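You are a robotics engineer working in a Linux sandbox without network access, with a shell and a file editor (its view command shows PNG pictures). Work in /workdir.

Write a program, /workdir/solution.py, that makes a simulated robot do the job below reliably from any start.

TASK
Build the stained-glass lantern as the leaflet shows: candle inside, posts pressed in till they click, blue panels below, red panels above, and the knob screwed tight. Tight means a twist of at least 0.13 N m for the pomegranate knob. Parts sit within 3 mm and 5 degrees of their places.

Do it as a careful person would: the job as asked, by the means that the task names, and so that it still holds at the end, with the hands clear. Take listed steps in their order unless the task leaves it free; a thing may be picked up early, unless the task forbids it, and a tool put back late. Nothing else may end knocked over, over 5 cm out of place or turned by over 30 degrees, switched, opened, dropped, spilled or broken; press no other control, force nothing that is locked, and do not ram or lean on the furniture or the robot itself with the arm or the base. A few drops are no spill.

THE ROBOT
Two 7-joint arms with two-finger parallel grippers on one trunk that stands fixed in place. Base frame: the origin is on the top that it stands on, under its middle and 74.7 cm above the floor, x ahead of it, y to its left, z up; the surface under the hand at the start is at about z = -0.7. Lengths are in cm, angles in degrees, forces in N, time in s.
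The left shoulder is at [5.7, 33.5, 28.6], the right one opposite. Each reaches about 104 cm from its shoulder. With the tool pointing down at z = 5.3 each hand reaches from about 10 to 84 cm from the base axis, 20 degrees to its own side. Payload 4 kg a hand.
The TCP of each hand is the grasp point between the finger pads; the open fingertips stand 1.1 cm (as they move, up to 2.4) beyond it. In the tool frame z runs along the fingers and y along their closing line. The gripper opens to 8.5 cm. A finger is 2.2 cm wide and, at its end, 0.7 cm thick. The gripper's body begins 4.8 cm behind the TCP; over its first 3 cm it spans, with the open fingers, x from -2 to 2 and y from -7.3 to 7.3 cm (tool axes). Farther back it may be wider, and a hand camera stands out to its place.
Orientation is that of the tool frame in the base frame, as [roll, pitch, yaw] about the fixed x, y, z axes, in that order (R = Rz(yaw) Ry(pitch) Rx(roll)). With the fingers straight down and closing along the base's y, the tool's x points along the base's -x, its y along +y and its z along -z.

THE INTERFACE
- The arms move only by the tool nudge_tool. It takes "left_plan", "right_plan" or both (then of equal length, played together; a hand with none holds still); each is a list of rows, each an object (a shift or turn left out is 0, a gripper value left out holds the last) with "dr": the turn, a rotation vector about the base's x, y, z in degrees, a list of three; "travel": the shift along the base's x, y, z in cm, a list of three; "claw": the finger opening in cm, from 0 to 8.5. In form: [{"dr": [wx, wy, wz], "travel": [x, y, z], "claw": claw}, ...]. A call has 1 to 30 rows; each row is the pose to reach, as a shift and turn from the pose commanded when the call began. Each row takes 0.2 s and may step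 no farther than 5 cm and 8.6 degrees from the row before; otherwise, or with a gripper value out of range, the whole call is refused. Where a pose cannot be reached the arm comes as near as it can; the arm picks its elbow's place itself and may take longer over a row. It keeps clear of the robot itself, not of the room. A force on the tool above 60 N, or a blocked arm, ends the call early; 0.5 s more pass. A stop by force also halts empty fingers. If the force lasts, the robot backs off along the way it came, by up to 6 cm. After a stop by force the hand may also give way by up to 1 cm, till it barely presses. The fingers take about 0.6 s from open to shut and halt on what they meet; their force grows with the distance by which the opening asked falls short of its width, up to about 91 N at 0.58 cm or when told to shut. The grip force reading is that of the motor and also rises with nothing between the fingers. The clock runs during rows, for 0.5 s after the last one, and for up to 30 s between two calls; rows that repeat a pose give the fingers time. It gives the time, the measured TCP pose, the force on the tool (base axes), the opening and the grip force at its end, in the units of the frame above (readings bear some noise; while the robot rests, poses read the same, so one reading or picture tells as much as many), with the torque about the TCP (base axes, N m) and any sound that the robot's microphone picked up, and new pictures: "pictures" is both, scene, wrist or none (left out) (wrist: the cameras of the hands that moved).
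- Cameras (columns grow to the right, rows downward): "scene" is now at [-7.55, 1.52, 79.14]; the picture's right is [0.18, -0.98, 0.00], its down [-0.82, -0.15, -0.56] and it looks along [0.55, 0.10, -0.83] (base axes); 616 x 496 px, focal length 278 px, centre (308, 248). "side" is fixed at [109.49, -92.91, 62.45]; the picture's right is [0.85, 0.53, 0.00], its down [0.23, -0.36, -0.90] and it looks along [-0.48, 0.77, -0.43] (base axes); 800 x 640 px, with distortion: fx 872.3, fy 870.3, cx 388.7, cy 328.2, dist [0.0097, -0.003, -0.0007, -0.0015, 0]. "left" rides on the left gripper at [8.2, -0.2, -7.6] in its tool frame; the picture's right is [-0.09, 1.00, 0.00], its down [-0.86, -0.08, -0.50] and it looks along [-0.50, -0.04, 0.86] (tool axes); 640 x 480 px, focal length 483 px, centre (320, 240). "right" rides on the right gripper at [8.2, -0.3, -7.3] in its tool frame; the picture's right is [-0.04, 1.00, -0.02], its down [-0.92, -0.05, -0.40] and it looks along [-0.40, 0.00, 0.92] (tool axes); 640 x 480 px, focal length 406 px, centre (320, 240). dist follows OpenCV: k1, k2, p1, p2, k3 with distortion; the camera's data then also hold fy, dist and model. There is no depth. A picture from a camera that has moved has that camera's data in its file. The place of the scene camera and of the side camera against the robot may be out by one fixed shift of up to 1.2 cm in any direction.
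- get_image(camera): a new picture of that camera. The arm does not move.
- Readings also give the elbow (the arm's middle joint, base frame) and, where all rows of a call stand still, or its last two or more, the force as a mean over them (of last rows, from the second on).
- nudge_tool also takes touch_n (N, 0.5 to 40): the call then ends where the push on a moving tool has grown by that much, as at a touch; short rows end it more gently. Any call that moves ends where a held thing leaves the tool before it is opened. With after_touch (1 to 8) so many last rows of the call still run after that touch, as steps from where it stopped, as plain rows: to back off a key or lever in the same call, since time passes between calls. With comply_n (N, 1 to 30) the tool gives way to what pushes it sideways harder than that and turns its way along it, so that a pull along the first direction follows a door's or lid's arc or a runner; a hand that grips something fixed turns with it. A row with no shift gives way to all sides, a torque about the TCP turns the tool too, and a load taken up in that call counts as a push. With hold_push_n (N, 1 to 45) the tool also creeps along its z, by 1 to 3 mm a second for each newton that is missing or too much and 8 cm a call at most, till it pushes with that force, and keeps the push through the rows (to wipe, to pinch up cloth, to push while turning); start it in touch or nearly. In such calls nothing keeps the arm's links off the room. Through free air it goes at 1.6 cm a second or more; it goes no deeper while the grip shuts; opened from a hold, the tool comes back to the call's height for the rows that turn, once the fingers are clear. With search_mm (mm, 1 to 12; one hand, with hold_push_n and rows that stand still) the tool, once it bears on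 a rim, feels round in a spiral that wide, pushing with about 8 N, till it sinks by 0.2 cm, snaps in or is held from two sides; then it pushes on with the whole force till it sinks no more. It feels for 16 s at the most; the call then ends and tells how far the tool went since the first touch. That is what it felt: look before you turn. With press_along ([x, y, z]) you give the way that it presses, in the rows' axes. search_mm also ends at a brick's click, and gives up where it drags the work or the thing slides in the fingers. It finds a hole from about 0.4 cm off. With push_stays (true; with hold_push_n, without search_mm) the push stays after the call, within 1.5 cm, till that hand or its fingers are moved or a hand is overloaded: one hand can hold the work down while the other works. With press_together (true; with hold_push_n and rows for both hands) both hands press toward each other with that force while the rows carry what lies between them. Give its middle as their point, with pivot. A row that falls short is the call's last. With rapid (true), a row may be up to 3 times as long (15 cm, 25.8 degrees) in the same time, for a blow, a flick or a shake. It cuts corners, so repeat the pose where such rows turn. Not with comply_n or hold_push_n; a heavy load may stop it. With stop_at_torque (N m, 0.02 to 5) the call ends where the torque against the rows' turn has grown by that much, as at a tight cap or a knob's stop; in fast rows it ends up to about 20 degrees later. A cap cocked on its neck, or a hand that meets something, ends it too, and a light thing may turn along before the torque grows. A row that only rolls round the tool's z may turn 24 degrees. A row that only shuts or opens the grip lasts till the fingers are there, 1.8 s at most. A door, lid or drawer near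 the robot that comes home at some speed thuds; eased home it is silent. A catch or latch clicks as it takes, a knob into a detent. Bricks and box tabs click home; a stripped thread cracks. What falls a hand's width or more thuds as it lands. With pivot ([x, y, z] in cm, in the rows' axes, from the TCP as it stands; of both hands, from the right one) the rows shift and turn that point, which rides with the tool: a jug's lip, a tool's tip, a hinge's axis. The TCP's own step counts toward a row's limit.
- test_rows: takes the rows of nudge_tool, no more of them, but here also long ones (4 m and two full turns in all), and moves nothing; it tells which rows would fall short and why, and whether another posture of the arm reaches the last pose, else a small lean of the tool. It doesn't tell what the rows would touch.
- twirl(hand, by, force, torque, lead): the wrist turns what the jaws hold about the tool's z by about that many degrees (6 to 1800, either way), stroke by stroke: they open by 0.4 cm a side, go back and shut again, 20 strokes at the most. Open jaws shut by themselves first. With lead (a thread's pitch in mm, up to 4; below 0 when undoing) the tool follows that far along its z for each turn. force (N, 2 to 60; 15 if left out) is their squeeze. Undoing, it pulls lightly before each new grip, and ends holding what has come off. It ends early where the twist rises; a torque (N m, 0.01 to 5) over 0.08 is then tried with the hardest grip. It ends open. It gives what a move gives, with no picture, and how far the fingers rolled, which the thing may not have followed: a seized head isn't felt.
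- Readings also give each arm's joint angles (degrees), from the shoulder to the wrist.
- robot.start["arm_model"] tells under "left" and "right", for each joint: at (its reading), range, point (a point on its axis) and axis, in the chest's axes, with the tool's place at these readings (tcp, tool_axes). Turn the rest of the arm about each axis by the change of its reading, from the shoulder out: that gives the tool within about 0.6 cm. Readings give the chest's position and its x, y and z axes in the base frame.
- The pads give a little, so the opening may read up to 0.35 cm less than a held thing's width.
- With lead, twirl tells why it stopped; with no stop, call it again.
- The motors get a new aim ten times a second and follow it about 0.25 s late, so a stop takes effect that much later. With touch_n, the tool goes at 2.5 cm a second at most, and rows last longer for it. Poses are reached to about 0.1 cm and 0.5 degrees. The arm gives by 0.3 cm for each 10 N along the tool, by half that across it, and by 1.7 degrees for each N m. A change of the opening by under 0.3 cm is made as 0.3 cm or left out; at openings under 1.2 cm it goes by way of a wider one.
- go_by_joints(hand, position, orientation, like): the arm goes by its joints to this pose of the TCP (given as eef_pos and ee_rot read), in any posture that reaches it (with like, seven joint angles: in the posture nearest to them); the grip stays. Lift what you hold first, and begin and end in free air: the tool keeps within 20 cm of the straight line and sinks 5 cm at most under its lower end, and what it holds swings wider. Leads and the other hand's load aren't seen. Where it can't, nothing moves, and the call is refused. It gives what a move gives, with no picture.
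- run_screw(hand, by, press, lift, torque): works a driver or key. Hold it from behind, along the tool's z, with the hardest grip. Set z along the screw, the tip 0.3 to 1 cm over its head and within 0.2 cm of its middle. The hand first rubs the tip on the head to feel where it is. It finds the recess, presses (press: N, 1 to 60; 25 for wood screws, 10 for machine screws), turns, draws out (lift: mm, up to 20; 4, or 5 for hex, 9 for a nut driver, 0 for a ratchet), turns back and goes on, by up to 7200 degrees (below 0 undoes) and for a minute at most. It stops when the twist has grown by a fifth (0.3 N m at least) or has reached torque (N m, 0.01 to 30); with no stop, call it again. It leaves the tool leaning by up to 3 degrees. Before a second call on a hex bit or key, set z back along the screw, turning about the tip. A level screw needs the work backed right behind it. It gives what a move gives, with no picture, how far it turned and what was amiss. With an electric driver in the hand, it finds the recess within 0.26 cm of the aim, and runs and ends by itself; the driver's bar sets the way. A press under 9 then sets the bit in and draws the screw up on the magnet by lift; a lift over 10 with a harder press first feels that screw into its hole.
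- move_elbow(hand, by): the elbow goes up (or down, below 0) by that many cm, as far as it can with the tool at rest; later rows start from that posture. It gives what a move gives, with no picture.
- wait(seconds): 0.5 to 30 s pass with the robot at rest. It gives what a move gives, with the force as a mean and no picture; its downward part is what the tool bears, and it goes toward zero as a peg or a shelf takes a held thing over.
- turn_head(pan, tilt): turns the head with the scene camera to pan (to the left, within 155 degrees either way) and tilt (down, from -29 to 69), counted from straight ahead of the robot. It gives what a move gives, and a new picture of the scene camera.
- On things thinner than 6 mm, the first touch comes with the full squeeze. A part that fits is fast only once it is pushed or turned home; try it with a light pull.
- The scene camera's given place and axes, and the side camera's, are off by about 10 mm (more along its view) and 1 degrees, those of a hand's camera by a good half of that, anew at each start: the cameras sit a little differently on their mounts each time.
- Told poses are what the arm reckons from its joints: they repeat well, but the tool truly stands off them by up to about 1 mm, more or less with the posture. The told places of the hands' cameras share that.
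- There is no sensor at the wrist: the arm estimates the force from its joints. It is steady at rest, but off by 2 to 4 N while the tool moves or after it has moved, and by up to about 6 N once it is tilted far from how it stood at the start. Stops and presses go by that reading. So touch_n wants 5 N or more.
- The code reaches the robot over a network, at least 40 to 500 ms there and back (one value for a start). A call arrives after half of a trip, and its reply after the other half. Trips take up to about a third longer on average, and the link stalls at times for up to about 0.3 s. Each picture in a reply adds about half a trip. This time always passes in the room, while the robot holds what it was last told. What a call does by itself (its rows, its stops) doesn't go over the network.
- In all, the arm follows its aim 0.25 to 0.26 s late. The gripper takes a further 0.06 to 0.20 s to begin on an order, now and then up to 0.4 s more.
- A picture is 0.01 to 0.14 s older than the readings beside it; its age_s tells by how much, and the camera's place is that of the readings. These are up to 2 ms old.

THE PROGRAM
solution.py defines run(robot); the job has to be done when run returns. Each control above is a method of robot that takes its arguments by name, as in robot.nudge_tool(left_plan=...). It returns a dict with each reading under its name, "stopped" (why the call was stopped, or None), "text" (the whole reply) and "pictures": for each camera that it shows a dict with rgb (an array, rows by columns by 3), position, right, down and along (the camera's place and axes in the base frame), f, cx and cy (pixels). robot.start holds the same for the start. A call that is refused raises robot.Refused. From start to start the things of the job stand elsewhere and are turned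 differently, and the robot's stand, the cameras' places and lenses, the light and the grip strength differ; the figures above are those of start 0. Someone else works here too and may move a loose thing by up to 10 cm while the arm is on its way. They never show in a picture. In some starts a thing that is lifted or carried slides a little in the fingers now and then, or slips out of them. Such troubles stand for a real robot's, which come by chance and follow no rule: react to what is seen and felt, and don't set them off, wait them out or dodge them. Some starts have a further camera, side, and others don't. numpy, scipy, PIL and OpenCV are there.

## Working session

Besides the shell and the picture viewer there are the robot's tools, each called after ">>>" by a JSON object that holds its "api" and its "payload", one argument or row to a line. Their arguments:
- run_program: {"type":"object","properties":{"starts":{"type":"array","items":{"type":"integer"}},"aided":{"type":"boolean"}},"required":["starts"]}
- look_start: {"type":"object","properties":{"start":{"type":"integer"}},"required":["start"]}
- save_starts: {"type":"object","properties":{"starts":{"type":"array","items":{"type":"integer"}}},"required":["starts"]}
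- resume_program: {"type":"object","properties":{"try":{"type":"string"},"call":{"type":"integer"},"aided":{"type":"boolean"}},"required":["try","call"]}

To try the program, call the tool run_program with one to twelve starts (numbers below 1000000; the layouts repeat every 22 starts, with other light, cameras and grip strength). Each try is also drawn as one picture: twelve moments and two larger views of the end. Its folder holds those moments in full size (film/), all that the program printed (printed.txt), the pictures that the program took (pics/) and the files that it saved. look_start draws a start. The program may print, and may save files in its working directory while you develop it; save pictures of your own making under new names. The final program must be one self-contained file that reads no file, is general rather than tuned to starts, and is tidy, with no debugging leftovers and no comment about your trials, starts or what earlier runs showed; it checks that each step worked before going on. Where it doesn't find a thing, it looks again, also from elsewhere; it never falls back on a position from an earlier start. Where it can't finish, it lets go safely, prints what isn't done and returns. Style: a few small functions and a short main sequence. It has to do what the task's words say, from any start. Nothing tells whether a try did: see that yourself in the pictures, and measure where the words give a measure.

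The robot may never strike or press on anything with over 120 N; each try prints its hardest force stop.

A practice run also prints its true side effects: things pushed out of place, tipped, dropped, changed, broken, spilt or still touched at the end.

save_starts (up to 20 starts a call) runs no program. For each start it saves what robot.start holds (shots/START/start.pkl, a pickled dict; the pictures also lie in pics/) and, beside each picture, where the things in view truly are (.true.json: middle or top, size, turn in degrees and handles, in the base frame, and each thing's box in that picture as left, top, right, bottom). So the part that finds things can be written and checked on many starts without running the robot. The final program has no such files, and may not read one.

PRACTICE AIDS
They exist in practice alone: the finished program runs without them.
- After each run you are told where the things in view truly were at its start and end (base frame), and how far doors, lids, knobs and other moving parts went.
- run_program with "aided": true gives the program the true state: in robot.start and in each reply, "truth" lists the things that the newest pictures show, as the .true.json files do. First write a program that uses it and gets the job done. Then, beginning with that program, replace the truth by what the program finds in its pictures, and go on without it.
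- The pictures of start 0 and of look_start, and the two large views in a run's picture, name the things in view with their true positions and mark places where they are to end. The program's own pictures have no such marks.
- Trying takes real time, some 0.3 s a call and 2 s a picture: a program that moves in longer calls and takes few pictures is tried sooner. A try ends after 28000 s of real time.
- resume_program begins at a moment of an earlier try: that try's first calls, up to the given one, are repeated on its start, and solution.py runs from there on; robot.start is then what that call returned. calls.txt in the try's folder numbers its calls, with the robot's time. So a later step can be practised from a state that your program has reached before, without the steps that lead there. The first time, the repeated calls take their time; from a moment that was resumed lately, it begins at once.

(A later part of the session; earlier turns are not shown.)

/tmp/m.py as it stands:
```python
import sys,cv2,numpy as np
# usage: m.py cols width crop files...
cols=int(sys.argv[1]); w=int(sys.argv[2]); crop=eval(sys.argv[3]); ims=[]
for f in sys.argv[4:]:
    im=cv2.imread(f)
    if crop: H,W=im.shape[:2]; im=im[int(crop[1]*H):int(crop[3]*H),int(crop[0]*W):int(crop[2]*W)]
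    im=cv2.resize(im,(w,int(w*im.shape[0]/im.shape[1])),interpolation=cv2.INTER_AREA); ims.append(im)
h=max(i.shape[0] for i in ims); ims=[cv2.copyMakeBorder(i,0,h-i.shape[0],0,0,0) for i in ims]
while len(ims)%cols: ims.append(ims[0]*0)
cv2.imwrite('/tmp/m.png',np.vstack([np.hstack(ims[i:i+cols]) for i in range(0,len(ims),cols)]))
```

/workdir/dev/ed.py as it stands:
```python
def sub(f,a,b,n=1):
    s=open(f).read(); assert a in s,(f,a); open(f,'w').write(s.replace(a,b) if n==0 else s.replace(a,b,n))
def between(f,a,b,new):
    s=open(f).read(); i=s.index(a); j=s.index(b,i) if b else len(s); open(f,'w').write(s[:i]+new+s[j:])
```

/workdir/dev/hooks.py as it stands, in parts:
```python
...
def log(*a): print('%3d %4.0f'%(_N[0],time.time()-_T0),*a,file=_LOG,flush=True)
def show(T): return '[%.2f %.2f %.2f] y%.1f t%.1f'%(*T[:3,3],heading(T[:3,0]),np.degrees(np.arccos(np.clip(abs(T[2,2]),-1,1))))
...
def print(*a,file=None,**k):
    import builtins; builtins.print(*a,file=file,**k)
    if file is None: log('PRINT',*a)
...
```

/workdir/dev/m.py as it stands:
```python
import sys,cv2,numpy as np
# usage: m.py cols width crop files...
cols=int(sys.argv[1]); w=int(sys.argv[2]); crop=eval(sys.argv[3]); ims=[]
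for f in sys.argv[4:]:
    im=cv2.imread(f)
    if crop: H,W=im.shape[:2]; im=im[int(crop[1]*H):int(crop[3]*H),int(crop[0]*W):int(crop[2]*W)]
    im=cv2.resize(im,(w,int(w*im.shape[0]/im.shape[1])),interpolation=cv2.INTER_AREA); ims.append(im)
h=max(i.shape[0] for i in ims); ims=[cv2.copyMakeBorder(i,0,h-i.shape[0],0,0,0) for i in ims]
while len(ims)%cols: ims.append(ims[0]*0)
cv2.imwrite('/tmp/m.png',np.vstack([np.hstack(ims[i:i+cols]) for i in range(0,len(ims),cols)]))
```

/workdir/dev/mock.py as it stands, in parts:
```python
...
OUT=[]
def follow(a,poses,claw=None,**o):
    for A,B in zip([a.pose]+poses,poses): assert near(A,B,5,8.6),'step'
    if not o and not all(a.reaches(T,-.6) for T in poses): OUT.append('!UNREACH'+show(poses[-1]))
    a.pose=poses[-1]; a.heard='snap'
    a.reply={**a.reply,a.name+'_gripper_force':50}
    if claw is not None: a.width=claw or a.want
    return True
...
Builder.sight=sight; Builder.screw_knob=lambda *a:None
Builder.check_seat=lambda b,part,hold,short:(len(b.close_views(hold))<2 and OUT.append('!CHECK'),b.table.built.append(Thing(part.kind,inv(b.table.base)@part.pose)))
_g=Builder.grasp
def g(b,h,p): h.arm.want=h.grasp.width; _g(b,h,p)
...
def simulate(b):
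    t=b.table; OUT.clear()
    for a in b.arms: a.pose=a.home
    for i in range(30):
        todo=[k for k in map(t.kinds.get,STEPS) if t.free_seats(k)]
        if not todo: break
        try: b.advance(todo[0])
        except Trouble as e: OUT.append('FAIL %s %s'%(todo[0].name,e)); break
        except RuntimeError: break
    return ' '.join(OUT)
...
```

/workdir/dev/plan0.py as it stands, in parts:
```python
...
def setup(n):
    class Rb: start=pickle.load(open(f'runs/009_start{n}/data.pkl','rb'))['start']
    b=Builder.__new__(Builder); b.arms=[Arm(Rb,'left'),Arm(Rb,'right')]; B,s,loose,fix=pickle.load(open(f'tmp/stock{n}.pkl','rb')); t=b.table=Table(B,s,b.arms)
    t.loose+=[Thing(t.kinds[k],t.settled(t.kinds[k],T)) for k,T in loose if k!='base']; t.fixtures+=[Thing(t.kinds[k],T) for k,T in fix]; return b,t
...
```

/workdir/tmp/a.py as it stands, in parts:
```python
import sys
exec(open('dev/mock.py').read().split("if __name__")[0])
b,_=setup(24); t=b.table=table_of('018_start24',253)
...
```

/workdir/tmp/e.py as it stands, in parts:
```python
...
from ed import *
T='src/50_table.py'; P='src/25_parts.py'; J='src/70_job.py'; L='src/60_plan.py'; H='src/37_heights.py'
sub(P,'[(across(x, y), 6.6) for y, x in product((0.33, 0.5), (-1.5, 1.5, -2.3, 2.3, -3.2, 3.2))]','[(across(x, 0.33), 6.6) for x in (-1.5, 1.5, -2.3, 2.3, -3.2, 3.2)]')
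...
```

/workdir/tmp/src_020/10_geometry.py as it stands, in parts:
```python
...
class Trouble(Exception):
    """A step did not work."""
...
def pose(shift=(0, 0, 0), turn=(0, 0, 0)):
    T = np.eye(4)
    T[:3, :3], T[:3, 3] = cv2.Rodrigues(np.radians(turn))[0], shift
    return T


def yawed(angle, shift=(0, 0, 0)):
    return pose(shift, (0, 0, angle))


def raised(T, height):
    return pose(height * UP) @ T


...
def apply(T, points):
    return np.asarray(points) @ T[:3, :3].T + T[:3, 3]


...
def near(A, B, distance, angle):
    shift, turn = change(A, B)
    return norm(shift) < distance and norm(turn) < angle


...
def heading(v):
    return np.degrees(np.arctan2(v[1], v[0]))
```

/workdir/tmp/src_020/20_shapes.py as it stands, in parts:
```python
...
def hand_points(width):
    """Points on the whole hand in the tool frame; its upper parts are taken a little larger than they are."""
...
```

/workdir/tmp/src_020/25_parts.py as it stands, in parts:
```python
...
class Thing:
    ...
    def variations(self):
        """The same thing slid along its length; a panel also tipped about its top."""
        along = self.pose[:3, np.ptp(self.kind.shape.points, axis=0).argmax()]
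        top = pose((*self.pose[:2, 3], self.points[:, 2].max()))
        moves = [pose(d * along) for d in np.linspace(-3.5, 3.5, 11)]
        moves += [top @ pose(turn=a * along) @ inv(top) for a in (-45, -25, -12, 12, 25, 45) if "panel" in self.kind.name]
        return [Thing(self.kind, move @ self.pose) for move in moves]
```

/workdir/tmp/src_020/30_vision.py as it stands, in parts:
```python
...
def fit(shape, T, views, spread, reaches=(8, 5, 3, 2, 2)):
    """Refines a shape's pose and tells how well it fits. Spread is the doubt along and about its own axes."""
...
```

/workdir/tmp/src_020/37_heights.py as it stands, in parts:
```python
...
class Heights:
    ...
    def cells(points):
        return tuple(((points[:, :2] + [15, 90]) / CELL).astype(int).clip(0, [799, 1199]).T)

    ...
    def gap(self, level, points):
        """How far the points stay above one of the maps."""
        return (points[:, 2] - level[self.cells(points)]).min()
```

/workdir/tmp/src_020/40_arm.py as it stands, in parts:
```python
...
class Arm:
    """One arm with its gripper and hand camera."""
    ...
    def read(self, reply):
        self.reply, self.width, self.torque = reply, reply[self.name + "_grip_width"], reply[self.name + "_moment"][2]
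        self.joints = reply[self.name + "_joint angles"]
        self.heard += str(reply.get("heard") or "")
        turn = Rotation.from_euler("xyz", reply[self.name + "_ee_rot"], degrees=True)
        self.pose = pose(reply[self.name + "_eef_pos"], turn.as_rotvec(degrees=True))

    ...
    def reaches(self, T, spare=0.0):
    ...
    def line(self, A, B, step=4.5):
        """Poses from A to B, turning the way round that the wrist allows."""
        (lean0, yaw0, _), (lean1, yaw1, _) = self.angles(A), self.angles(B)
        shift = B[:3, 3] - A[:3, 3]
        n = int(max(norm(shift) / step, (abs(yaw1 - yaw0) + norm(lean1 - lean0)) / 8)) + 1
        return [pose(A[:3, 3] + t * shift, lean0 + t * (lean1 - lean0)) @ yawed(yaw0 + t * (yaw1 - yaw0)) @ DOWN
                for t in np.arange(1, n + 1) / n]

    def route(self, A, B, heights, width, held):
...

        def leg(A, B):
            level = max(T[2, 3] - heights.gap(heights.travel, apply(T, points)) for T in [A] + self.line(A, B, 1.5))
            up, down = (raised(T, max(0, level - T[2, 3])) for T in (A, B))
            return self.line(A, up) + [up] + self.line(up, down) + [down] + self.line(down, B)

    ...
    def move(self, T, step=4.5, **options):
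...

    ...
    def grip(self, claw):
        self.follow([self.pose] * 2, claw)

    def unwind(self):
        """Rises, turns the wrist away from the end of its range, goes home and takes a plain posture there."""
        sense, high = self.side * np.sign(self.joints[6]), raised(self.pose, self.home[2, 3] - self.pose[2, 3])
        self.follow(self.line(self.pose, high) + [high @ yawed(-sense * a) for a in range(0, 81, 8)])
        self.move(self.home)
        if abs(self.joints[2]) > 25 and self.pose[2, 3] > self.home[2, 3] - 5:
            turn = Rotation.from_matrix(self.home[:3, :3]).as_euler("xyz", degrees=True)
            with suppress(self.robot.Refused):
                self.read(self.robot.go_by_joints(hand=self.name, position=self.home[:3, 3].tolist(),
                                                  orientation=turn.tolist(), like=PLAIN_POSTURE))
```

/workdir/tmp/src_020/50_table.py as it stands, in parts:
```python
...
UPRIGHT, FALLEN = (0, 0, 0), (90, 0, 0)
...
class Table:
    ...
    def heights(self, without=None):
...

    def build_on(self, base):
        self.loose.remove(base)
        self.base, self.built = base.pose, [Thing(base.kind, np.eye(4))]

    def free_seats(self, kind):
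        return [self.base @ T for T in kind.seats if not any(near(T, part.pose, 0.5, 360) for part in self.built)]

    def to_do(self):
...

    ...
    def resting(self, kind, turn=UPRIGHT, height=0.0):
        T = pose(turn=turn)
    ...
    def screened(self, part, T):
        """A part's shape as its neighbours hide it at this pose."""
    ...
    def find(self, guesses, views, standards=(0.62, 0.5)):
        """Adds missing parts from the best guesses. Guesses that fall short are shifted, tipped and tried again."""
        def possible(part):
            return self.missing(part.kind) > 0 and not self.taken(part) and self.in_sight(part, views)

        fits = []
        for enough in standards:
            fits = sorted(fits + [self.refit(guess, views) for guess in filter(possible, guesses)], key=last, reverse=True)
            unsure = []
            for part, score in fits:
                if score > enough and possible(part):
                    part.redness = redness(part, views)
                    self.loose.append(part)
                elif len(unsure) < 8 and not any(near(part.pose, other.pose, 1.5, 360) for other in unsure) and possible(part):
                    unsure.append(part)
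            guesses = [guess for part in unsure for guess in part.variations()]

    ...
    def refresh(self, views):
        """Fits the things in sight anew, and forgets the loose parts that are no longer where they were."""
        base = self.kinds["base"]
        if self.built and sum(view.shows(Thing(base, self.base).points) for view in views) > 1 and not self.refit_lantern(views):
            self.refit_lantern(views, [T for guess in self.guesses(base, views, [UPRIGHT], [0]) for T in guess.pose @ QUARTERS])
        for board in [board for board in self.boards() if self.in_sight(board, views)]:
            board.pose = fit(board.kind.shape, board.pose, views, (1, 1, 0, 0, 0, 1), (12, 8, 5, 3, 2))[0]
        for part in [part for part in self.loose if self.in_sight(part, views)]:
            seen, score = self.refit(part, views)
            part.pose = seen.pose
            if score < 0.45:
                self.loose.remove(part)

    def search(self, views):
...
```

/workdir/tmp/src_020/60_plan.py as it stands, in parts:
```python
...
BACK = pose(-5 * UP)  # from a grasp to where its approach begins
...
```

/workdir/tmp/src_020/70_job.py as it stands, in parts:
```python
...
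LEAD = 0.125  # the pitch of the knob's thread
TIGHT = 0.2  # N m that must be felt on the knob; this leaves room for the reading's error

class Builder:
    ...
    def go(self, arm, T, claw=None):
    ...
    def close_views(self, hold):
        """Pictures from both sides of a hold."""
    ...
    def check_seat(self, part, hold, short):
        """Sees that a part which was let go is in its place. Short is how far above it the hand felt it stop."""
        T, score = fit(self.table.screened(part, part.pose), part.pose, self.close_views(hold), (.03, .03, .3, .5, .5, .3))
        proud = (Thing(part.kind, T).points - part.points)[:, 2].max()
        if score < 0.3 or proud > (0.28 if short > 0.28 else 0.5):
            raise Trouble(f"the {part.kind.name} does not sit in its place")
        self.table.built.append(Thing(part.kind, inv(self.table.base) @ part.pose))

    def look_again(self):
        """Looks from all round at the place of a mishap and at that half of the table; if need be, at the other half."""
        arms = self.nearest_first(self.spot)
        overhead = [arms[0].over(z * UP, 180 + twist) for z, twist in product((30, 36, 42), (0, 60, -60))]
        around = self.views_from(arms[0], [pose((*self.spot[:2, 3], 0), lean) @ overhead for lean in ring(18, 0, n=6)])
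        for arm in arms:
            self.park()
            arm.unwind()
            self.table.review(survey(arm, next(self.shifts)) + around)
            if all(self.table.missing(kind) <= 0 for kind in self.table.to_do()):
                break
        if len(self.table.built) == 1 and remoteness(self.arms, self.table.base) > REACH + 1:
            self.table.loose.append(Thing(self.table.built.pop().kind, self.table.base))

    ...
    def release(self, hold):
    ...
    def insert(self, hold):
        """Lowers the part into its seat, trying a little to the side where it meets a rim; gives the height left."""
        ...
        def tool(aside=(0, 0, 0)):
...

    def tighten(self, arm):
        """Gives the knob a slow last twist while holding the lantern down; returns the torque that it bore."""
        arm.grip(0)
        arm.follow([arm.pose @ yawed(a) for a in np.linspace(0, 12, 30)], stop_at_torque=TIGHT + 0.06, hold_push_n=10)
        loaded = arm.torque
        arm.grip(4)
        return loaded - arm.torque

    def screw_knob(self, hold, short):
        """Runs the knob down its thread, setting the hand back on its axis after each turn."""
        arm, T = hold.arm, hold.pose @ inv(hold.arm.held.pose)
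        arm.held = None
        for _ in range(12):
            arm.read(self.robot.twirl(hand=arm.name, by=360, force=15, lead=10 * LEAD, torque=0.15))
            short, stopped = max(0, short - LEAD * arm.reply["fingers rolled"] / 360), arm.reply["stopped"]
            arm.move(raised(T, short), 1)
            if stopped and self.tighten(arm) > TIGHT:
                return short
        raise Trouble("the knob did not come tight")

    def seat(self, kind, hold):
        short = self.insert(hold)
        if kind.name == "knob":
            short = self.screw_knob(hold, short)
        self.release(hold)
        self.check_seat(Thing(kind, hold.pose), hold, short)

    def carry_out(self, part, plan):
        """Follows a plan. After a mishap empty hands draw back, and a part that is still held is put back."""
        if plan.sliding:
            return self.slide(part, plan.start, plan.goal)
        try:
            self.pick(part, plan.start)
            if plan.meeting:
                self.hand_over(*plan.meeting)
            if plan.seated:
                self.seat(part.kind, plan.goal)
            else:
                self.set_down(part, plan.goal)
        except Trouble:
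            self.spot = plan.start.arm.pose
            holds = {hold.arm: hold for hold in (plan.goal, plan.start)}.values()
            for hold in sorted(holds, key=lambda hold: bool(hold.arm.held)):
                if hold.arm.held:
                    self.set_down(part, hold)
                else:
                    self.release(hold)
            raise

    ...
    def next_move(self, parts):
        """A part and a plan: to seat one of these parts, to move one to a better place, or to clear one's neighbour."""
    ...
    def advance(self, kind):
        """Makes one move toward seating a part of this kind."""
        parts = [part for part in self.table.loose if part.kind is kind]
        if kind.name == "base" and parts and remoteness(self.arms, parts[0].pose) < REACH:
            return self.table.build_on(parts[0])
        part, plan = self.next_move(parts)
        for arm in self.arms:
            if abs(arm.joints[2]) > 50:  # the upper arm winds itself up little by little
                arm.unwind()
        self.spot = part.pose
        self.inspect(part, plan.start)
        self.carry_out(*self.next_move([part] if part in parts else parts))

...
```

```bash
cd /workdir && python - <<'E'
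import sys; sys.path.insert(0,'dev')
from ed import *
sub('src/25_parts.py','for a in (-45, -25, -12, 12, 25, 45) if','for a in (-45, -25, -12, -6, 6, 12, 25, 45) if')
sub('src/50_table.py','guesses = [guess for part in unsure for guess in part.variations()]','guesses = [guess for part in unsure if part.pose[2, 3] < self.level + 6 for guess in part.variations()]')
between('src/70_job.py','    def tighten','    def carry_out','''    def tighten(self, arm):
        """Bears down on the knob and twists it little by little till it resists well; returns the torque that it bore."""
        arm.grip(0)
        arm.move(raised(arm.pose, -0.1))
        slack = arm.torque
        for _ in range(30):
            if arm.torque - slack < TIGHT + 0.12:
                arm.follow([arm.pose @ yawed(0.4)] * 2)
        loaded = arm.torque
        arm.grip(4)
        return loaded - arm.torque

    def screw_knob(self, hold, short):
        """Runs the knob down its thread, setting the hand back on its axis after each turn."""
        arm, T = hold.arm, hold.pose @ inv(hold.arm.held.pose)
        arm.held = None
        for _ in range(14):
            arm.read(self.robot.twirl(hand=arm.name, by=360, force=15, lead=10 * LEAD, torque=TIGHT))
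            short, stopped = max(0, short - LEAD * arm.reply["fingers rolled"] / 360), arm.reply["stopped"]
            if arm.width < 1:
                break
            arm.move(raised(T, short), 1)
            if stopped and self.tighten(arm) > TIGHT:
                return short
        raise Trouble("the knob did not come tight")

    def seat(self, part, hold):
        short = self.insert(hold)
        part.pose = raised(hold.pose, short)
        self.table.loose.append(part)
        if part.kind.name == "knob":
            short = self.screw_knob(hold, short)
        self.release(hold)
        self.check_seat(part, hold, short)

''')
sub('src/70_job.py','self.seat(part.kind, plan.goal)','self.seat(part, plan.goal)')
between('src/70_job.py','        T, score = fit(self.table.screened(part, part.pose)','    def look_again','''        T, score = fit(self.table.screened(part, hold.pose), hold.pose, self.close_views(hold), (.03, .03, .3, .5, .5, .3))
        proud = apply(T - hold.pose, part.kind.shape.points)[:, 2].max()
        if score < 0.3 or proud > (0.28 if short > 0.28 else 0.5):
            raise Trouble(f"the {part.kind.name} does not sit in its place")
        self.table.build_in(part, hold.pose)

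''')
between('src/50_table.py','    def build_on','    def free_seats','''    def build_in(self, part, seat):
        self.loose.remove(part)
        self.built.append(Thing(part.kind, inv(self.base) @ seat))

''')
sub('src/50_table.py','''                self.loose.remove(part)
                self.built.append(Thing(due, inv(self.base) @ seat))''','''                self.build_in(part, seat)''')
sub('src/70_job.py','''            return self.table.build_on(parts[0])''','''            self.table.base = parts[0].pose
            return self.table.build_in(parts[0], parts[0].pose)''')
sub('src/70_job.py','TIGHT = 0.2 ','TIGHT = 0.18 ')
E
cat > tmp/r.py <<'E'
RESUME='/workdir/runs/020_start23/s519.pkl'
def resumed(b):
    t=b.table; arm=b.arms[1]; part,plan=b.next_move(t.loose); k=[0]
    def snap():
        o=b.robot.r.get_image(camera='scene'); k[0]+=1; cv2.imwrite('e%02d.jpg'%k[0],o['pictures']['scene']['rgb'][:,:,::-1])
        log(k[0],[(show(a.pose),np.round(a.joints).astype(int),a.reply[a.name+'_elbow']) for a in b.arms if not near(a.pose,a.home,1,5)],[(x['centre'],x['yaw']) for x in o['truth'] if 'base' in x['name']])
    f=Arm.follow
    def follow(a,poses,claw=None,**o):
        for i in range(0,len(poses),6): ok=f(a,poses[i:i+6]+poses[i:i+6][-1:]*2,claw,**o); snap()
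        return ok
    Arm.follow=follow
    b.close_views(plan.start); b.go(arm,plan.start.tool@BACK,4.7); arm.move(plan.start.tool); b.go(arm,raised(plan.goal.tool,5))
E
./build.sh tmp/r.py
```

```text
(no output)
```

>>> {"api": "resume_program", "payload": {
  "try": "020_start23",
  "call": 519,
  "aided": true
}}

```text
start 23: the program ran to its end; ended at 1185 s after 40 calls; force stops 1, the hardest at 78 N; side effects: lantern roof was dropped, not set down; picture: runs/021_start23/film.png
truly, at the start (base frame, cm): lantern base middle [49.7, -15.7, 0.9], turned -64.0 degrees; lantern candle middle [46.0, 4.5, 2.8], turned 28.0 degrees; blue lattice panel middle [61.5, -49.8, 3.7], turned -98.0 degrees; red lattice panel middle [59.4, -36.2, 3.7], turned 87.0 degrees; cross rail middle [34.5, -58.5, 0.1], turned 97.0 degrees; blue lattice panel middle [51.4, -49.0, 3.7], turned 97.0 degrees; red lattice panel middle [49.8, -36.2, 3.7], turned 85.0 degrees; cross rail middle [37.8, -34.5, 0.8], turned 90.0 degrees; blue lattice panel middle [53.9, -36.0, 3.7], turned -93.0 degrees; red lattice panel middle [62.1, -37.4, 3.7], turned -101.0 degrees; cross rail middle [40.6, -53.6, 0.8], turned -30.0 degrees; blue lattice panel middle [56.9, -48.7, 3.7], turned 87.0 degrees; red lattice panel middle [46.0, -48.8, 3.7], turned -89.0 degrees; cross rail middle [43.9, -34.7, 0.8], turned -130.0 degrees; top frame middle [63.1, 8.0, 0.9], turned -96.0 degrees; lantern roof middle [66.2, 19.9, 3.4], turned 93.0 degrees
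truly, at the end (base frame, cm): lantern base middle [49.5, -16.9, 0.9], turned -57.0 degrees; lantern candle middle [49.5, -17.0, 3.4], turned -31.0 degrees; blue lattice panel middle [53.7, -14.2, 5.8], turned 123.0 degrees; red lattice panel middle [52.3, -21.2, 13.8], turned 33.0 degrees; cross rail middle [46.7, -12.8, 9.8], turned -147.0 degrees; blue lattice panel middle [45.3, -19.7, 5.8], turned -57.0 degrees; red lattice panel middle [46.7, -12.8, 13.8], turned 33.0 degrees; cross rail middle [45.3, -19.8, 9.8], turned 123.0 degrees; blue lattice panel middle [52.3, -21.1, 5.8], turned -147.0 degrees; red lattice panel middle [45.3, -19.8, 13.8], turned -57.0 degrees; cross rail middle [52.3, -21.1, 9.8], turned 33.0 degrees; blue lattice panel middle [46.7, -12.7, 5.8], turned -147.0 degrees; red lattice panel middle [53.7, -14.2, 13.8], turned 123.0 degrees; cross rail middle [53.7, -14.2, 9.8], turned -57.0 degrees; top frame middle [47.7, -1.7, 4.5], turned -158.0 degrees; lantern roof middle [40.5, 0.3, 2.5], turned 22.0 degrees
calls 540 wall 1119
```

```bash
cd /workdir && cut -c1-250 runs/021_start23/log.txt
```

```text
520 1070 1 [('[48.98 6.36 33.83] y-49.1 t14.4', array([21, 18, -7, 80, -6, 70, 23]), [18.58, 28.69, 68.5])] [([49.7, -15.6, 0.9], -64.0)]
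521 1073 2 [('[40.76 30.13 37.17] y-27.4 t6.6', array([ 3,  2,  4, 92, -6, 82, 29]), [7.91, 33.42, 70.59])] [([49.7, -15.6, 0.9], -64.0)]
522 1075 3 [] [([49.7, -15.6, 0.9], -64.0)]
523 1077 4 [] [([49.7, -15.6, 0.9], -64.0)]
524 1080 5 [('[37.19 -33.85 35.64] y10.3 t0.2', array([-26,   1, -24,  97,   0,  82,  12]), [5.99, -33.7, 70.7])] [([49.7, -15.6, 0.9], -64.0)]
525 1083 6 [('[42.04 -9.62 29.03] y11.2 t0.3', array([  7,  22, -38,  88,  14,  75, -34]), [21.09, -31.89, 67.89])] [([49.7, -15.6, 0.9], -64.0)]
526 1085 7 [('[46.91 14.47 22.52] y12.1 t0.4', array([ 38,  52, -31,  46,  24,  87, -48]), [32.11, -13.01, 54.9])] [([49.7, -15.6, 0.9], -64.0)]
527 1088 8 [('[46.99 14.44 10.92] y11.6 t0.3', array([ 37,  56, -29,  59,  25,  70, -51]), [34.12, -12.51, 52.19])] [([49.7, -15.6, 0.9], -64.0)]
529 1091 9 [('[45.02 23.31 10.86] y11.7 t0.2', array([ 48,  66, -28,  36,  26,  82, -53]), [32.1, -4.99, 46.1])] [([49.7, -15.6, 0.9], -64.0)]
530 1093 10 [('[45.02 23.31 10.87] y12.2 t0.2', array([ 48,  66, -28,  36,  26,  82, -52]), [32.1, -4.99, 46.1])] [([49.7, -15.6, 0.9], -64.0)]
532 1096 11 [('[45.49 21.36 7.91] y11.8 t0.3', array([ 45,  65, -28,  44,  26,  75, -53]), [33.3, -6.5, 46.6])] [([49.7, -15.6, 0.9], -64.0)]
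533 1098 12 [('[45.48 21.37 7.92] y11.8 t0.2', array([ 45,  65, -28,  44,  26,  75, -54]), [33.21, -6.49, 46.7])] [([49.7, -15.6, 0.9], -64.0)]
534 1100 13 [('[45.48 21.34 2.81] y11.7 t0.2', array([ 45,  68, -27,  47,  26,  70, -54]), [34.0, -5.89, 44.53])] [([49.7, -15.6, 0.9], -64.0)]
535 1103 14 [('[44.76 17.28 18.57] y11.7 t0.2', array([ 42,  54, -30,  49,  24,  82, -52]), [31.7, -11.0, 53.59])] [([49.7, -15.6, 0.9], -64.0)]
536 1106 15 [('[40.89 -7.24 18.45] y12.1 t0.2', array([ 11,  29, -36,  99,  20,  59, -42]), [25.8, -29.7, 65.49])] [([49.7, -15.6, 0.9], -64.0)]
537 1109     r  {} [40.82, -6.69, 14.81] F [1.2, -0.6, -6.4] w 4.97 0.1 stops so far: 1, the hardest at 78 N / stopped in row 4: the force on the tool passed its limit at 78 N (the readings are from after the stop); the commanded pose is now the meas
537 1110 16 [('[40.82 -6.69 14.81] y10.8 t3.7', array([ 19,  31, -30, 102,  24,  53, -49]), [26.51, -26.69, 64.81])] [([49.5, -16.9, 0.9], -57.0)]
538 1115 17 [('[41.09 -6.85 28.09] y11.9 t1.1', array([ 10,  23, -38,  88,  14,  73, -38]), [21.8, -30.9, 67.5])] [([49.5, -16.9, 0.9], -57.0)]
539 1118 18 [('[49.69 -15.78 30.42] y26.1 t0.2', array([ -3,  27, -40,  78,  17,  81, -10]), [24.9, -34.69, 66.07])] [([49.5, -16.9, 0.9], -57.0)]
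540 1119 19 [('[49.71 -15.66 30.42] y26.6 t0.3', array([ -2,  28, -40,  77,  18,  81, -10]), [25.1, -34.51, 66.01])] [([49.5, -16.9, 0.9], -57.0)]
540 1119 PRINT calls 540 wall 1119
```

```bash
cd /workdir && export OMP_NUM_THREADS=1 OPENBLAS_NUM_THREADS=1; python - <<'E'
import sys; sys.path.insert(0,'dev')
from ed import *
between('src/40_arm.py','        def leg(A, B):','    def follow','''        def clear_level(T):
            return T[2, 3] - heights.gap(heights.travel, apply(T, points))

        def lifted(T, level):
            return raised(T, max(0, level - T[2, 3]))

        def leg(A, B):
            level = max(map(clear_level, [A] + self.line(A, B, 1.5)))
            up, down = lifted(A, level), lifted(B, level)
            return self.line(A, up) + [up] + self.line(up, down) + [down] + self.line(down, B)

        nearer = [pose(0.4 * (self.home - T)[:3, 3] * [1, 1, 0]) @ T for T in (B, A)]
        detours = [[]] + [[lifted(T, clear_level(T))] for T in nearer]
        ways = (sum(map(leg, [A] + via, via + [B]), []) for via in detours)
        return next((way for way in ways if all(self.reaches(T, -0.3) for T in way)), [])

''')
sub('dev/mock.py',"    a.pose=poses[-1]; a.heard='snap'","""    key=tuple((id(x),x.pose.tobytes()) for x in CUR[0].loose+CUR[0].built)
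    if CUR[1]!=key: CUR[1:]=key,CUR[0].heights()
    H=CUR[2]; w=round(a.width if not claw else claw,1); gaps=[H.gap(H.close,apply(T,hand_points(w))) for T in poses]
    if len(poses)>2 and not o and min(gaps)<min(-.05,gaps[0]-.05): OUT.append('!HIT%.1f'%min(gaps)+show(poses[np.argmin(gaps)]))
    a.pose=poses[-1]; a.heard='snap'""")
sub('dev/mock.py',"OUT=[]","OUT=[]; CUR=[None]*3")
sub('dev/mock.py',"t=b.table; OUT.clear()","t=CUR[0]=b.table; OUT.clear()")
sub('dev/mock.py',"b.table.built.append(Thing(part.kind,inv(b.table.base)@part.pose))","b.table.build_in(part,hold.pose)")
E
cat dev/plan0.py | head -40; ls dev
python dev/mock.py 23 24 27 28 32 > tmp/m0.txt & python dev/mock.py 35 36 38 39 43 > tmp/m1.txt; wait; cat tmp/m[01].txt
cat > tmp/r.py <<'E'
RESUME='/workdir/runs/020_start23/s519.pkl'
E
./build.sh tmp/r.py
```

```text
exec(open('dev/env.py').read())
def setup(n):
    class Rb: start=pickle.load(open(f'runs/009_start{n}/data.pkl','rb'))['start']
    b=Builder.__new__(Builder); b.arms=[Arm(Rb,'left'),Arm(Rb,'right')]; B,s,loose,fix=pickle.load(open(f'tmp/stock{n}.pkl','rb')); t=b.table=Table(B,s,b.arms)
    t.loose+=[Thing(t.kinds[k],t.settled(t.kinds[k],T)) for k,T in loose if k!='base']; t.fixtures+=[Thing(t.kinds[k],T) for k,T in fix]; return b,t
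def simulate(b):
    t=b.table; out=[]
    for kind in map(t.kinds.get,STEPS):
        for i in range(10):
            parts=[p for p in t.loose if p.kind is kind]
            if not parts or not t.free_seats(kind): break
            if kind.name=='base' and remoteness(b.arms,parts[0].pose)<REACH: t.build_on(parts[0]); continue
            t0=time.time()
            try: part,p=b.next_move(parts)
            except Trouble:
                out.append('FAIL(%s %s %.0fs)'%(kind.name,show(parts[0].pose),time.time()-t0)); t.loose.remove(parts[0]); t.built.append(Thing(kind,inv(t.base)@t.free_seats(kind)[0])); continue
            t.loose.remove(part); g=p.start.grasp; lean=np.degrees(np.arccos(-g.pose[2,2]))
            if p.seated: t.built.append(Thing(kind,inv(t.base)@p.goal.pose)); out.append(p.start.arm.name[0]+('%.0f'%lean if lean>1 else ''))
            else: t.loose.insert(0,Thing(part.kind,p.goal.pose)); out.append('%s(%s %s %s->%s %.0fs)'%('HAND' if p.meeting else 'relay',p.start.arm.name[0],part.kind.name,part.pose[:2,3].round(),p.goal.pose[:2,3].round(),time.time()-t0))
    return ' '.join(out)
if __name__=='__main__':
    for n in sys.argv[1:]:
        b,t=setup(int(n)); t0=time.time(); print(n,simulate(b),'%.0fs'%(time.time()-t0))
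cal0.py
cal1.py
cal2.py
cal3.py
cal4.py
cal5.py
cal6.py
col.py
collect.py
det0.py
det1.py
det2.py
det3.py
det4.py
det5.py
det6.py
det7.py
ed.py
env.py
ex1.py
ex2.py
ex3.py
ex4.py
fing0.py
geo0.py
geo1.py
hooks.py
layouts.py
lib0.py
m.py
m_knob.py
m_panel.py
m_post.py
m_rail.py
mock.py
modelfit.py
models_old.py
plan0.py
plan1.py
rev.py
t1.py
vis0.py
23 U l30 l20 l20 l l r r r r r r rH[-3.2  2.1  0. ]>[-0.8  0.   2. ]90 rH[-3.2  2.1  0. ]>[0.8 0.  2. ]90 r r r r l10 l20 r 27s
24 U l l10 l l l r r r r r20 r r r r r r r l l l 25s
27 U l l10 l10 l10 l r r r r r r10 r relay(r rail [ 23. -35.]->[ 30. -40.]) r r r r r l10 l20 relay(l knob [42. 39.]->[42. 24.]) r 31s
28 U l30 l30 l10 l10 l r r r r r r r r r r r r l10 l20 r 25s
32 U l l l l l r r r r r r r relay(r rail [ 54. -15.]->[ 38. -24.]) r r r r r l l l 29s
35 U relay(l base [55.  3.]->[52.  0.]) l30 l10 l l l r r r r r r10 r r r r r r l l l 28s
36 U relay(l base [65.  4.]->[50. -2.]) l l10 l l l r r r r r r r r10 r r r r l l l 27s
38 U U relay(l base [54.  8.]->[42.  8.]) l l l l l r r r r r r r r r r r r l l l 31s
39 U l10 l l l l r r r r r l r rH[3.1 2.1 0. ]>[-1.5  0.   2. ]90 r r r r l l l 27s
43 U l l10 l l l r r r r r r r relay(r rail [ 20. -41.]->[ 34. -40.]) r r r r r l l10 l 29s
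```

>>> {"api": "resume_program", "payload": {
  "try": "020_start23",
  "call": 519,
  "aided": true
}}

```text
start 23: the program ran to its end; ended at 1452 s after 50 calls; force stops 0; side effects: none; picture: runs/022_start23/film.png
truly, at the start (base frame, cm): lantern base middle [49.7, -15.7, 0.9], turned -64.0 degrees; lantern candle middle [46.0, 4.5, 2.8], turned 28.0 degrees; blue lattice panel middle [61.5, -49.8, 3.7], turned -98.0 degrees; red lattice panel middle [59.4, -36.2, 3.7], turned 87.0 degrees; cross rail middle [34.5, -58.5, 0.1], turned 97.0 degrees; blue lattice panel middle [51.4, -49.0, 3.7], turned 97.0 degrees; red lattice panel middle [49.8, -36.2, 3.7], turned 85.0 degrees; cross rail middle [37.8, -34.5, 0.8], turned 90.0 degrees; blue lattice panel middle [53.9, -36.0, 3.7], turned -93.0 degrees; red lattice panel middle [62.1, -37.4, 3.7], turned -101.0 degrees; cross rail middle [40.6, -53.6, 0.8], turned -30.0 degrees; blue lattice panel middle [56.9, -48.7, 3.7], turned 87.0 degrees; red lattice panel middle [46.0, -48.8, 3.7], turned -89.0 degrees; cross rail middle [43.9, -34.7, 0.8], turned -130.0 degrees; top frame middle [63.1, 8.0, 0.9], turned -96.0 degrees; lantern roof middle [66.2, 19.9, 3.4], turned 93.0 degrees
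truly, at the end (base frame, cm): lantern base middle [49.8, -15.6, 0.9], turned -70.0 degrees; blue lattice panel middle [54.6, -13.8, 5.8], turned 111.0 degrees; cross rail middle [48.1, -10.8, 9.8], turned -159.0 degrees; blue lattice panel middle [45.1, -17.4, 5.8], turned -69.0 degrees; red lattice panel middle [48.1, -10.9, 13.8], turned 21.0 degrees; cross rail middle [45.1, -17.3, 9.8], turned 111.0 degrees; red lattice panel middle [45.1, -17.4, 13.8], turned -69.0 degrees; blue lattice panel middle [48.1, -10.9, 5.8], turned -159.0 degrees; red lattice panel middle [54.6, -13.8, 13.8], turned 111.0 degrees; cross rail middle [54.6, -13.9, 9.8], turned -69.0 degrees; top frame middle [49.8, -15.6, 17.9], turned -160.0 degrees; lantern roof middle [49.8, -15.6, 20.9], turned 19.0 degrees; grooved post middle [43.3, -12.6, 9.6], turned -160.0 degrees; grooved post middle [56.4, -18.6, 9.6], turned 21.0 degrees; grooved post middle [52.8, -9.1, 9.6], turned 20.0 degrees; grooved post middle [46.9, -22.1, 9.6], turned -160.0 degrees
to do []
calls 569 wall 683
```

```bash
cd /workdir && sed "s/{'hand': '[a-z]*', 'by': 360, 'force': 15, 'lead': 1.25, 'torque': 0.18}//" runs/022_start23/log.txt | cut -c1-220; python dev/m.py 2 600 None runs/022_start23/o*check*
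```

```text
519    0 ADVANCE knob [ 32  34 -10  61  -3  67  25] [-42   2 -11  87   0  90  41]
524   14   fit inspect 0.61 d[ 0.07 -0.02  0.  ] r[ 0.   0.  -1.1] [0.61 0.61 0.61]
524   15   plan right knob SEAT grasp [0.00 0.00 2.65] y180.0 t0.0 open 4.7 from [45.54 21.35 0.24] y-169.2 t0.0 to [49.70 -15.70 22.76] y-153.7 t0.0
526   20     r  {'touch_n': 7} [45.55, 21.31, 2.83] F [1.5, -0.6, 1.2] w 4.73 0.0 
527   22     r  {} [45.56, 21.32, 2.86] F [1.7, -0.8, 1.3] w 2.76 84.9 
533   37   fit sight 0.63 d[0.02 0.   0.02] r[-0.  0. -0.] [0.51 0.42 0.16]
533   37   fit sight 0.62 d[ 0.05 -0.06  0.  ] r[-0.  -0.  -0.1] [0.62 0.62 0.62]
535   46     r  {'touch_n': 6} [49.74, -15.7, 26.33] F [0.1, -0.7, 2.6] w 2.76 85.1 stopped in row 10: touch
535   46    left [-0.02  0.03  0.92] of 2.0
536  126     r twirl  [49.69, -15.69, 26.28] F [1.6, 0.8, -0.3] w 4.08 0.2 fingers rolled: 360.0 / strokes: 4
538  202     r twirl  [49.79, -15.7, 26.13] F [-0.5, 0.3, 2.3] w 4.08 0.2 fingers rolled: 360.0 / strokes: 4
540  282     r twirl  [49.77, -15.74, 26.03] F [0.4, 1.2, 1.6] w 4.08 0.0 fingers rolled: 360.0 / strokes: 4
542  353     r twirl  [49.72, -15.78, 25.91] F [0.5, 1.3, 0.6] w 4.08 0.1 fingers rolled: 360.0 / strokes: 3
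543  355     r  {} [49.65, -15.85, 25.81] F [0.8, -1.0, 0.4] w 4.08 0.0 right hand out of reach, approached as far as the arm can: row 8 (row 8: joint 6, 7 at its end (1 is at the shoulder); short by 0.2 cm and 4.0 degre
544  465     r twirl  [49.8, -15.84, 25.73] F [0.2, 0.3, -1.2] w 4.08 0.1 fingers rolled: 360.0 / strokes: 4
546  530     r twirl  [49.62, -15.69, 25.74] F [-0.1, 0.5, 0.8] w 4.13 0.1 fingers rolled: 360.0 / strokes: 3
547  532     r  {} [49.58, -15.79, 25.61] F [0.9, 1.3, 0.2] w 4.13 0.0 right hand out of reach, approached as far as the arm can: row 8 (row 8: joint 6, 7 at its end (1 is at the shoulder); short by 0.1 cm and 4.0 degree
548  627     r twirl  [49.8, -15.66, 25.61] F [-0.6, 1.2, 1.4] w 4.08 0.0 fingers rolled: 225.0 / strokes: 4 / stopped: the twist at the wrist rose to the torque asked for
550  632     r  {} [49.73, -15.77, 25.47] F [1.4, 0.5, 0.8] w 2.81 84.8 
552  638     r  {} [49.74, -15.77, 25.47] F [1.0, 0.6, 3.0] w 2.81 85.0 
553  641     r  {} [49.75, -15.77, 25.47] F [1.5, 0.9, 3.3] w 2.81 84.0 
554  644     r  {} [49.75, -15.77, 25.47] F [1.3, 1.0, 3.5] w 2.81 85.0 
555  648     r  {} [49.76, -15.77, 25.47] F [1.6, 1.0, 3.6] w 2.81 84.7 
556  652     r  {} [49.76, -15.76, 25.47] F [1.8, 0.8, 4.3] w 2.81 84.4 
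557  656     r  {} [49.76, -15.75, 25.47] F [1.9, 0.7, 4.0] w 2.81 84.4 
558  659     r  {} [49.75, -15.74, 25.47] F [1.9, 0.5, 3.3] w 2.81 84.8 
559  663     r  {} [49.74, -15.7, 25.48] F [2.3, 0.3, 3.7] w 2.81 85.2 
560  667     r  {} [49.74, -15.7, 25.48] F [2.3, 0.0, 3.6] w 2.81 84.9 
561  670     r  {} [49.73, -15.7, 25.48] F [2.5, -0.4, 3.5] w 2.81 84.6 
562  673     r  {} [49.75, -15.72, 25.38] F [2.3, 1.4, 0.9] w 4.01 0.3 
562  673   TORQUE 0.42
563  674     r  {} [49.75, -15.72, 25.38] F [2.2, 1.5, 0.7] w 4.8 0.1 
568  680   fit check_seat 0.46 d[-0.09  0.04  0.29] r[-0.3 -0.7 -0. ] 
569  683 PRINT to do []
569  683 PRINT calls 569 wall 683
```

View /tmp/m.png

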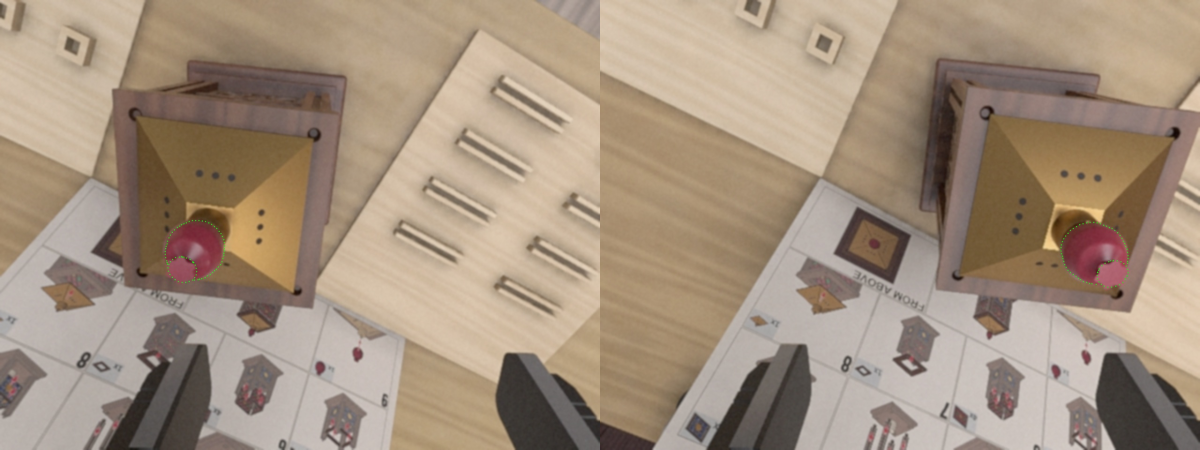

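```bash
cd /workdir && export OMP_NUM_THREADS=1 OPENBLAS_NUM_THREADS=1; python - <<'E'
import sys; sys.path.insert(0,'dev')
from ed import *
between('src/40_arm.py','    def unwind','        self.move(self.home)','''    def roll_to(self, angle):
        """Turns the wrist's last joint to this angle."""
        turn = self.side * (angle - self.joints[6])
        self.follow([self.pose @ yawed(a) for a in np.linspace(0, turn, int(abs(turn) / 8) + 2)])

    def unwind(self):
        """Rises, turns the wrist to the middle of its range, goes home and takes a plain posture there."""
        self.move(raised(self.pose, self.home[2, 3] - self.pose[2, 3]))
        self.roll_to(0)
''')
sub('src/70_job.py','''        arm.grip(0)
        arm.move(raised(arm.pose, -0.1))
        slack = arm.torque
''','''        slack = arm.torque
        arm.grip(0)
        arm.move(raised(arm.pose, -0.1))
''')
sub('src/70_job.py','TIGHT + 0.12','TIGHT + 0.08')
sub('src/70_job.py','''        arm, T = hold.arm, hold.pose @ inv(hold.arm.held.pose)
        arm.held = None''','''        arm, T, roll = hold.arm, hold.pose @ inv(hold.arm.held.pose), hold.arm.joints[6]
        arm.held = None''')
sub('src/70_job.py','''            arm.move(raised(T, short), 1)''','''            arm.roll_to(roll)
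            arm.move(raised(T, short), 1)''')
E
cat > dev/mock2.py <<'E'
# lying parts: mock2.py kind starts...
import sys; A=sys.argv[1:]; sys.argv=['x']
exec(open('dev/mock.py').read())
rng=np.random.default_rng(0); name=A[0]
for n in A[1:]:
  for trial in range(4):
    b,t=setup(int(n)); CUR[0]=t; OUT.clear()
    for a in b.arms: a.pose=a.home
    while t.to_do()[0].name=='base': b.advance(t.to_do()[0])
    k=t.kinds[name]
    while t.to_do()[0] is not k:
        q=t.to_do()[0]; t.build_in(next(p for p in t.loose if p.kind is q),t.free_seats(q)[0])
    parts=[p for p in t.loose if p.kind is k]; part=parts[trial%len(parts)]
    for p in parts:
        if p is not part: t.build_in(p,max(t.free_seats(k),key=lambda T:norm(T[:3,3]-b.arms[0].shoulder)))
    H=t.heights(part)
    while 1:
        yaw=rng.uniform(0,360); T=yawed(yaw,(*(part.pose[:2,3]+rng.normal(0,2,2)),0))@t.resting(k,FALLEN); P=apply(T,k.shape.skin); g=H.close[H.cells(P)]
        if g.max()<t.level+1: part.pose=raised(T,g.max()-t.level); break
    OUT.clear(); t0=time.time(); s=show(part.pose)
    for i in range(5):
        if not t.free_seats(k): break
        try: b.advance(k)
        except Trouble as e: OUT.append('FAIL %s'%e); break
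    print(n,s,'top dir %.0f'%heading(T[:3,2]),'|',' '.join(OUT)[:200],'%.0fs'%(time.time()-t0),flush=True)
E
python dev/mock2.py post 23 24 27 36 43 > tmp/m0.txt & (python dev/mock2.py knob 24 27 36;python dev/mock2.py candle 24 27 36) > tmp/m1.txt; wait; cat tmp/m[01].txt
```

```text
23 [50.52 14.90 1.29] yaw -51.3 tilt 90.0 top dir -141 | U relay(l post [51. 15.]->[50. 32.]) relay(l post [50. 32.]->[50. 32.]) relay(l post [50. 32.]->[50. 32.]) relay(l post [50. 32.]->[50. 32.]) relay(l post [50. 32.]->[50. 32.]) 4s
23 [48.52 9.27 1.29] yaw -73.3 tilt 90.0 top dir -163 | U relay(l post [49.  9.]->[34.  8.]) l50 2s
23 [48.66 27.70 1.29] yaw 145.6 tilt 90.0 top dir 56 | U l50 1s
23 [49.33 7.18 1.29] yaw -97.6 tilt 90.0 top dir 172 | U r40 1s
24 [44.31 23.52 1.75] yaw -39.6 tilt 90.0 top dir -130 | U l50 1s
24 [44.68 41.90 1.75] yaw -134.5 tilt 90.0 top dir 136 | U l40 1s
24 [42.20 22.20 1.75] yaw -161.1 tilt 90.0 top dir 109 | U l50 1s
24 [46.08 28.78 1.75] yaw -90.6 tilt 90.0 top dir 179 | U relay(l post [46. 29.]->[42.  4.]) relay(l post [42.  4.]->[42.  4.]) relay(l post [42.  4.]->[42.  4.]) relay(l post [42.  4.]->[42.  4.]) relay(l post [42.  4.]->[42.  4.]) 4s
27 [44.94 23.29 1.71] yaw -157.9 tilt 90.0 top dir 112 | U relay(l knob [42. 39.]->[38. 16.]) l40 3s
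27 [44.57 31.36 1.71] yaw 178.8 tilt 90.0 top dir 89 | U l40 1s
27 [41.94 16.03 1.71] yaw -151.6 tilt 90.0 top dir 118 | U relay(l post [42. 16.]->[54. 40.]) l40 1s
27 [47.10 39.39 1.71] yaw 137.5 tilt 90.0 top dir 47 | U !VIEWS1 relay(l post [47. 39.]->[54. 40.]) l40 1s
36 [53.48 20.33 0.83] yaw -78.8 tilt 90.0 top dir -169 | relay(r post [53. 20.]->[54.  8.]) relay(l post [54.  8.]->[ 30. -20.]) l50 3s
36 [55.18 23.97 0.83] yaw -44.1 tilt 90.0 top dir -134 | l50 1s
36 [49.80 28.86 0.83] yaw -53.3 tilt 90.0 top dir -143 | relay(l post [50. 29.]->[ 30. -20.]) l50 2s
36 [50.91 36.85 0.83] yaw -155.2 tilt 90.0 top dir 115 | l40 1s
43 [45.83 8.95 1.12] yaw -67.2 tilt 90.0 top dir -157 | U relay(l post [46.  9.]->[46. 36.]) relay(l post [46. 36.]->[46. 36.]) relay(l post [46. 36.]->[46. 36.]) relay(l post [46. 36.]->[46. 36.]) relay(l post [46. 36.]->[46. 36.]) 4s
43 [58.42 25.59 1.12] yaw 68.6 tilt 90.0 top dir -21 | U relay(l post [58. 26.]->[54. 40.]) l40 2s
43 [50.91 14.07 1.12] yaw -109.4 tilt 90.0 top dir 161 | U r50 !HIT-6.1[33.90 20.06 6.38] yaw -19.4 tilt 140.0 1s
43 [58.02 21.88 1.12] yaw 141.9 tilt 90.0 top dir 52 | U relay(l post [58. 22.]->[54. 40.]) l40 2s
24 [31.95 39.14 2.14] yaw -130.7 tilt 90.0 top dir 139 | U relay(l knob [32. 39.]->[34. 40.]) relay(l knob [34. 40.]->[34. 40.]) relay(l knob [34. 40.]->[34. 40.]) relay(l knob [34. 40.]->[34. 40.]) relay(l knob [34. 40.]->[34. 40.]) 27s
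24 [31.15 38.59 2.14] yaw 5.9 tilt 90.0 top dir -84 | U relay(l knob [31. 39.]->[50. 40.]) l 7s
24 [34.11 36.45 2.14] yaw -141.6 tilt 90.0 top dir 128 | U relay(l knob [34. 36.]->[50. 36.]) l 7s
24 [30.97 37.94 2.14] yaw -23.4 tilt 90.0 top dir -113 | FAIL no knob is found where a hand can take it 0s
27 [41.22 36.22 2.12] yaw -51.3 tilt 90.0 top dir -141 | U relay(l knob [41. 36.]->[42. 36.]) relay(l knob [42. 36.]->[42. 36.]) relay(l knob [42. 36.]->[42. 36.]) relay(l knob [42. 36.]->[42. 36.]) relay(l knob [42. 36.]->[42. 36.]) 22s
27 [40.57 38.08 2.12] yaw 63.2 tilt 90.0 top dir -27 | U relay(l knob [41. 38.]->[54. 16.]) relay(l knob [54. 16.]->[54. 16.]) relay(l knob [54. 16.]->[54. 16.]) relay(l knob [54. 16.]->[54. 16.]) relay(l knob [54. 16.]->[54. 16.]) 25s
27 [43.75 38.46 2.12] yaw 107.9 tilt 90.0 top dir 18 | U relay(l knob [44. 38.]->[54. 16.]) relay(l knob [54. 16.]->[54. 16.]) relay(l knob [54. 16.]->[54. 16.]) relay(l knob [54. 16.]->[54. 16.]) relay(l knob [54. 16.]->[54. 16.]) 26s
27 [40.33 39.42 2.12] yaw 44.7 tilt 90.0 top dir -45 | U relay(l knob [40. 39.]->[54. 16.]) relay(l knob [54. 16.]->[54. 16.]) relay(l knob [54. 16.]->[54. 16.]) relay(l knob [54. 16.]->[54. 16.]) relay(l knob [54. 16.]->[54. 16.]) 26s
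36 [51.46 12.89 1.21] yaw -138.5 tilt 90.0 top dir 132 | relay(l knob [51. 13.]->[50. 16.]) l 6s
36 [50.36 14.81 1.21] yaw -6.9 tilt 90.0 top dir -97 | relay(l knob [50. 15.]->[50. 16.]) !VIEWS1 relay(r knob [50. 16.]->[50. 16.]) l 11s
36 [50.85 14.05 1.21] yaw -112.2 tilt 90.0 top dir 158 | relay(r knob [51. 14.]->[50. 16.]) l 6s
36 [51.70 15.08 1.21] yaw -100.3 tilt 90.0 top dir 170 | relay(r knob [52. 15.]->[50. 16.]) l 6s
24 [34.80 22.34 2.50] yaw -130.7 tilt 90.0 top dir 139 | U relay(l candle [35. 22.]->[38. -4.]) r50 5s
24 [33.99 21.78 2.50] yaw 5.9 tilt 90.0 top dir -84 | U l40 1s
24 [36.96 19.65 2.50] yaw -141.6 tilt 90.0 top dir 128 | U relay(l candle [37. 20.]->[38. -4.]) r50 5s
24 [33.82 21.14 2.50] yaw -23.4 tilt 90.0 top dir -113 | U l50 !CHECK 1s
27 [36.29 36.66 2.51] yaw -51.3 tilt 90.0 top dir -141 | U !VIEWS1 l50 1s
27 [35.40 39.86 2.51] yaw 44.7 tilt 90.0 top dir -45 | U relay(l knob [42. 39.]->[38.  4.]) relay(l candle [35. 40.]->[34. 40.]) relay(l candle [34. 40.]->[34. 40.]) relay(l candle [34. 40.]->[34. 40.]) relay(l candle [34. 40.]->[34. 40.]) 16s
27 [36.91 37.67 2.51] yaw -138.5 tilt 90.0 top dir 132 | U l40 1s
27 [35.81 39.59 2.51] yaw -6.9 tilt 90.0 top dir -97 | U l40 1s
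36 [40.37 24.97 1.57] yaw -112.2 tilt 90.0 top dir 158 | relay(l candle [40. 25.]->[34. 40.]) relay(l candle [34. 40.]->[34. 40.]) relay(l candle [34. 40.]->[34. 40.]) relay(l candle [34. 40.]->[34. 40.]) relay(l candle [34. 40.]->[34. 40.]) 20s
36 [41.22 26.00 1.57] yaw -100.3 tilt 90.0 top dir 170 | relay(l candle [41. 26.]->[34. 40.]) relay(l candle [34. 40.]->[34. 40.]) relay(l candle [34. 40.]->[34. 40.]) relay(l candle [34. 40.]->[34. 40.]) relay(l candle [34. 40.]->[34. 40.]) 20s
36 [40.53 26.86 1.57] yaw 174.9 tilt 90.0 top dir 85 | relay(l candle [41. 27.]->[34. 40.]) relay(l candle [34. 40.]->[34. 40.]) relay(l candle [34. 40.]->[34. 40.]) relay(l candle [34. 40.]->[34. 40.]) relay(l candle [34. 40.]->[34. 40.]) 20s
36 [38.27 28.32 1.57] yaw 128.8 tilt 90.0 top dir 39 | relay(l candle [38. 28.]->[34. 40.]) relay(l candle [34. 40.]->[34. 40.]) relay(l candle [34. 40.]->[34. 40.]) relay(l candle [34. 40.]->[34. 40.]) relay(l candle [34. 40.]->[34. 40.]) 22s
```

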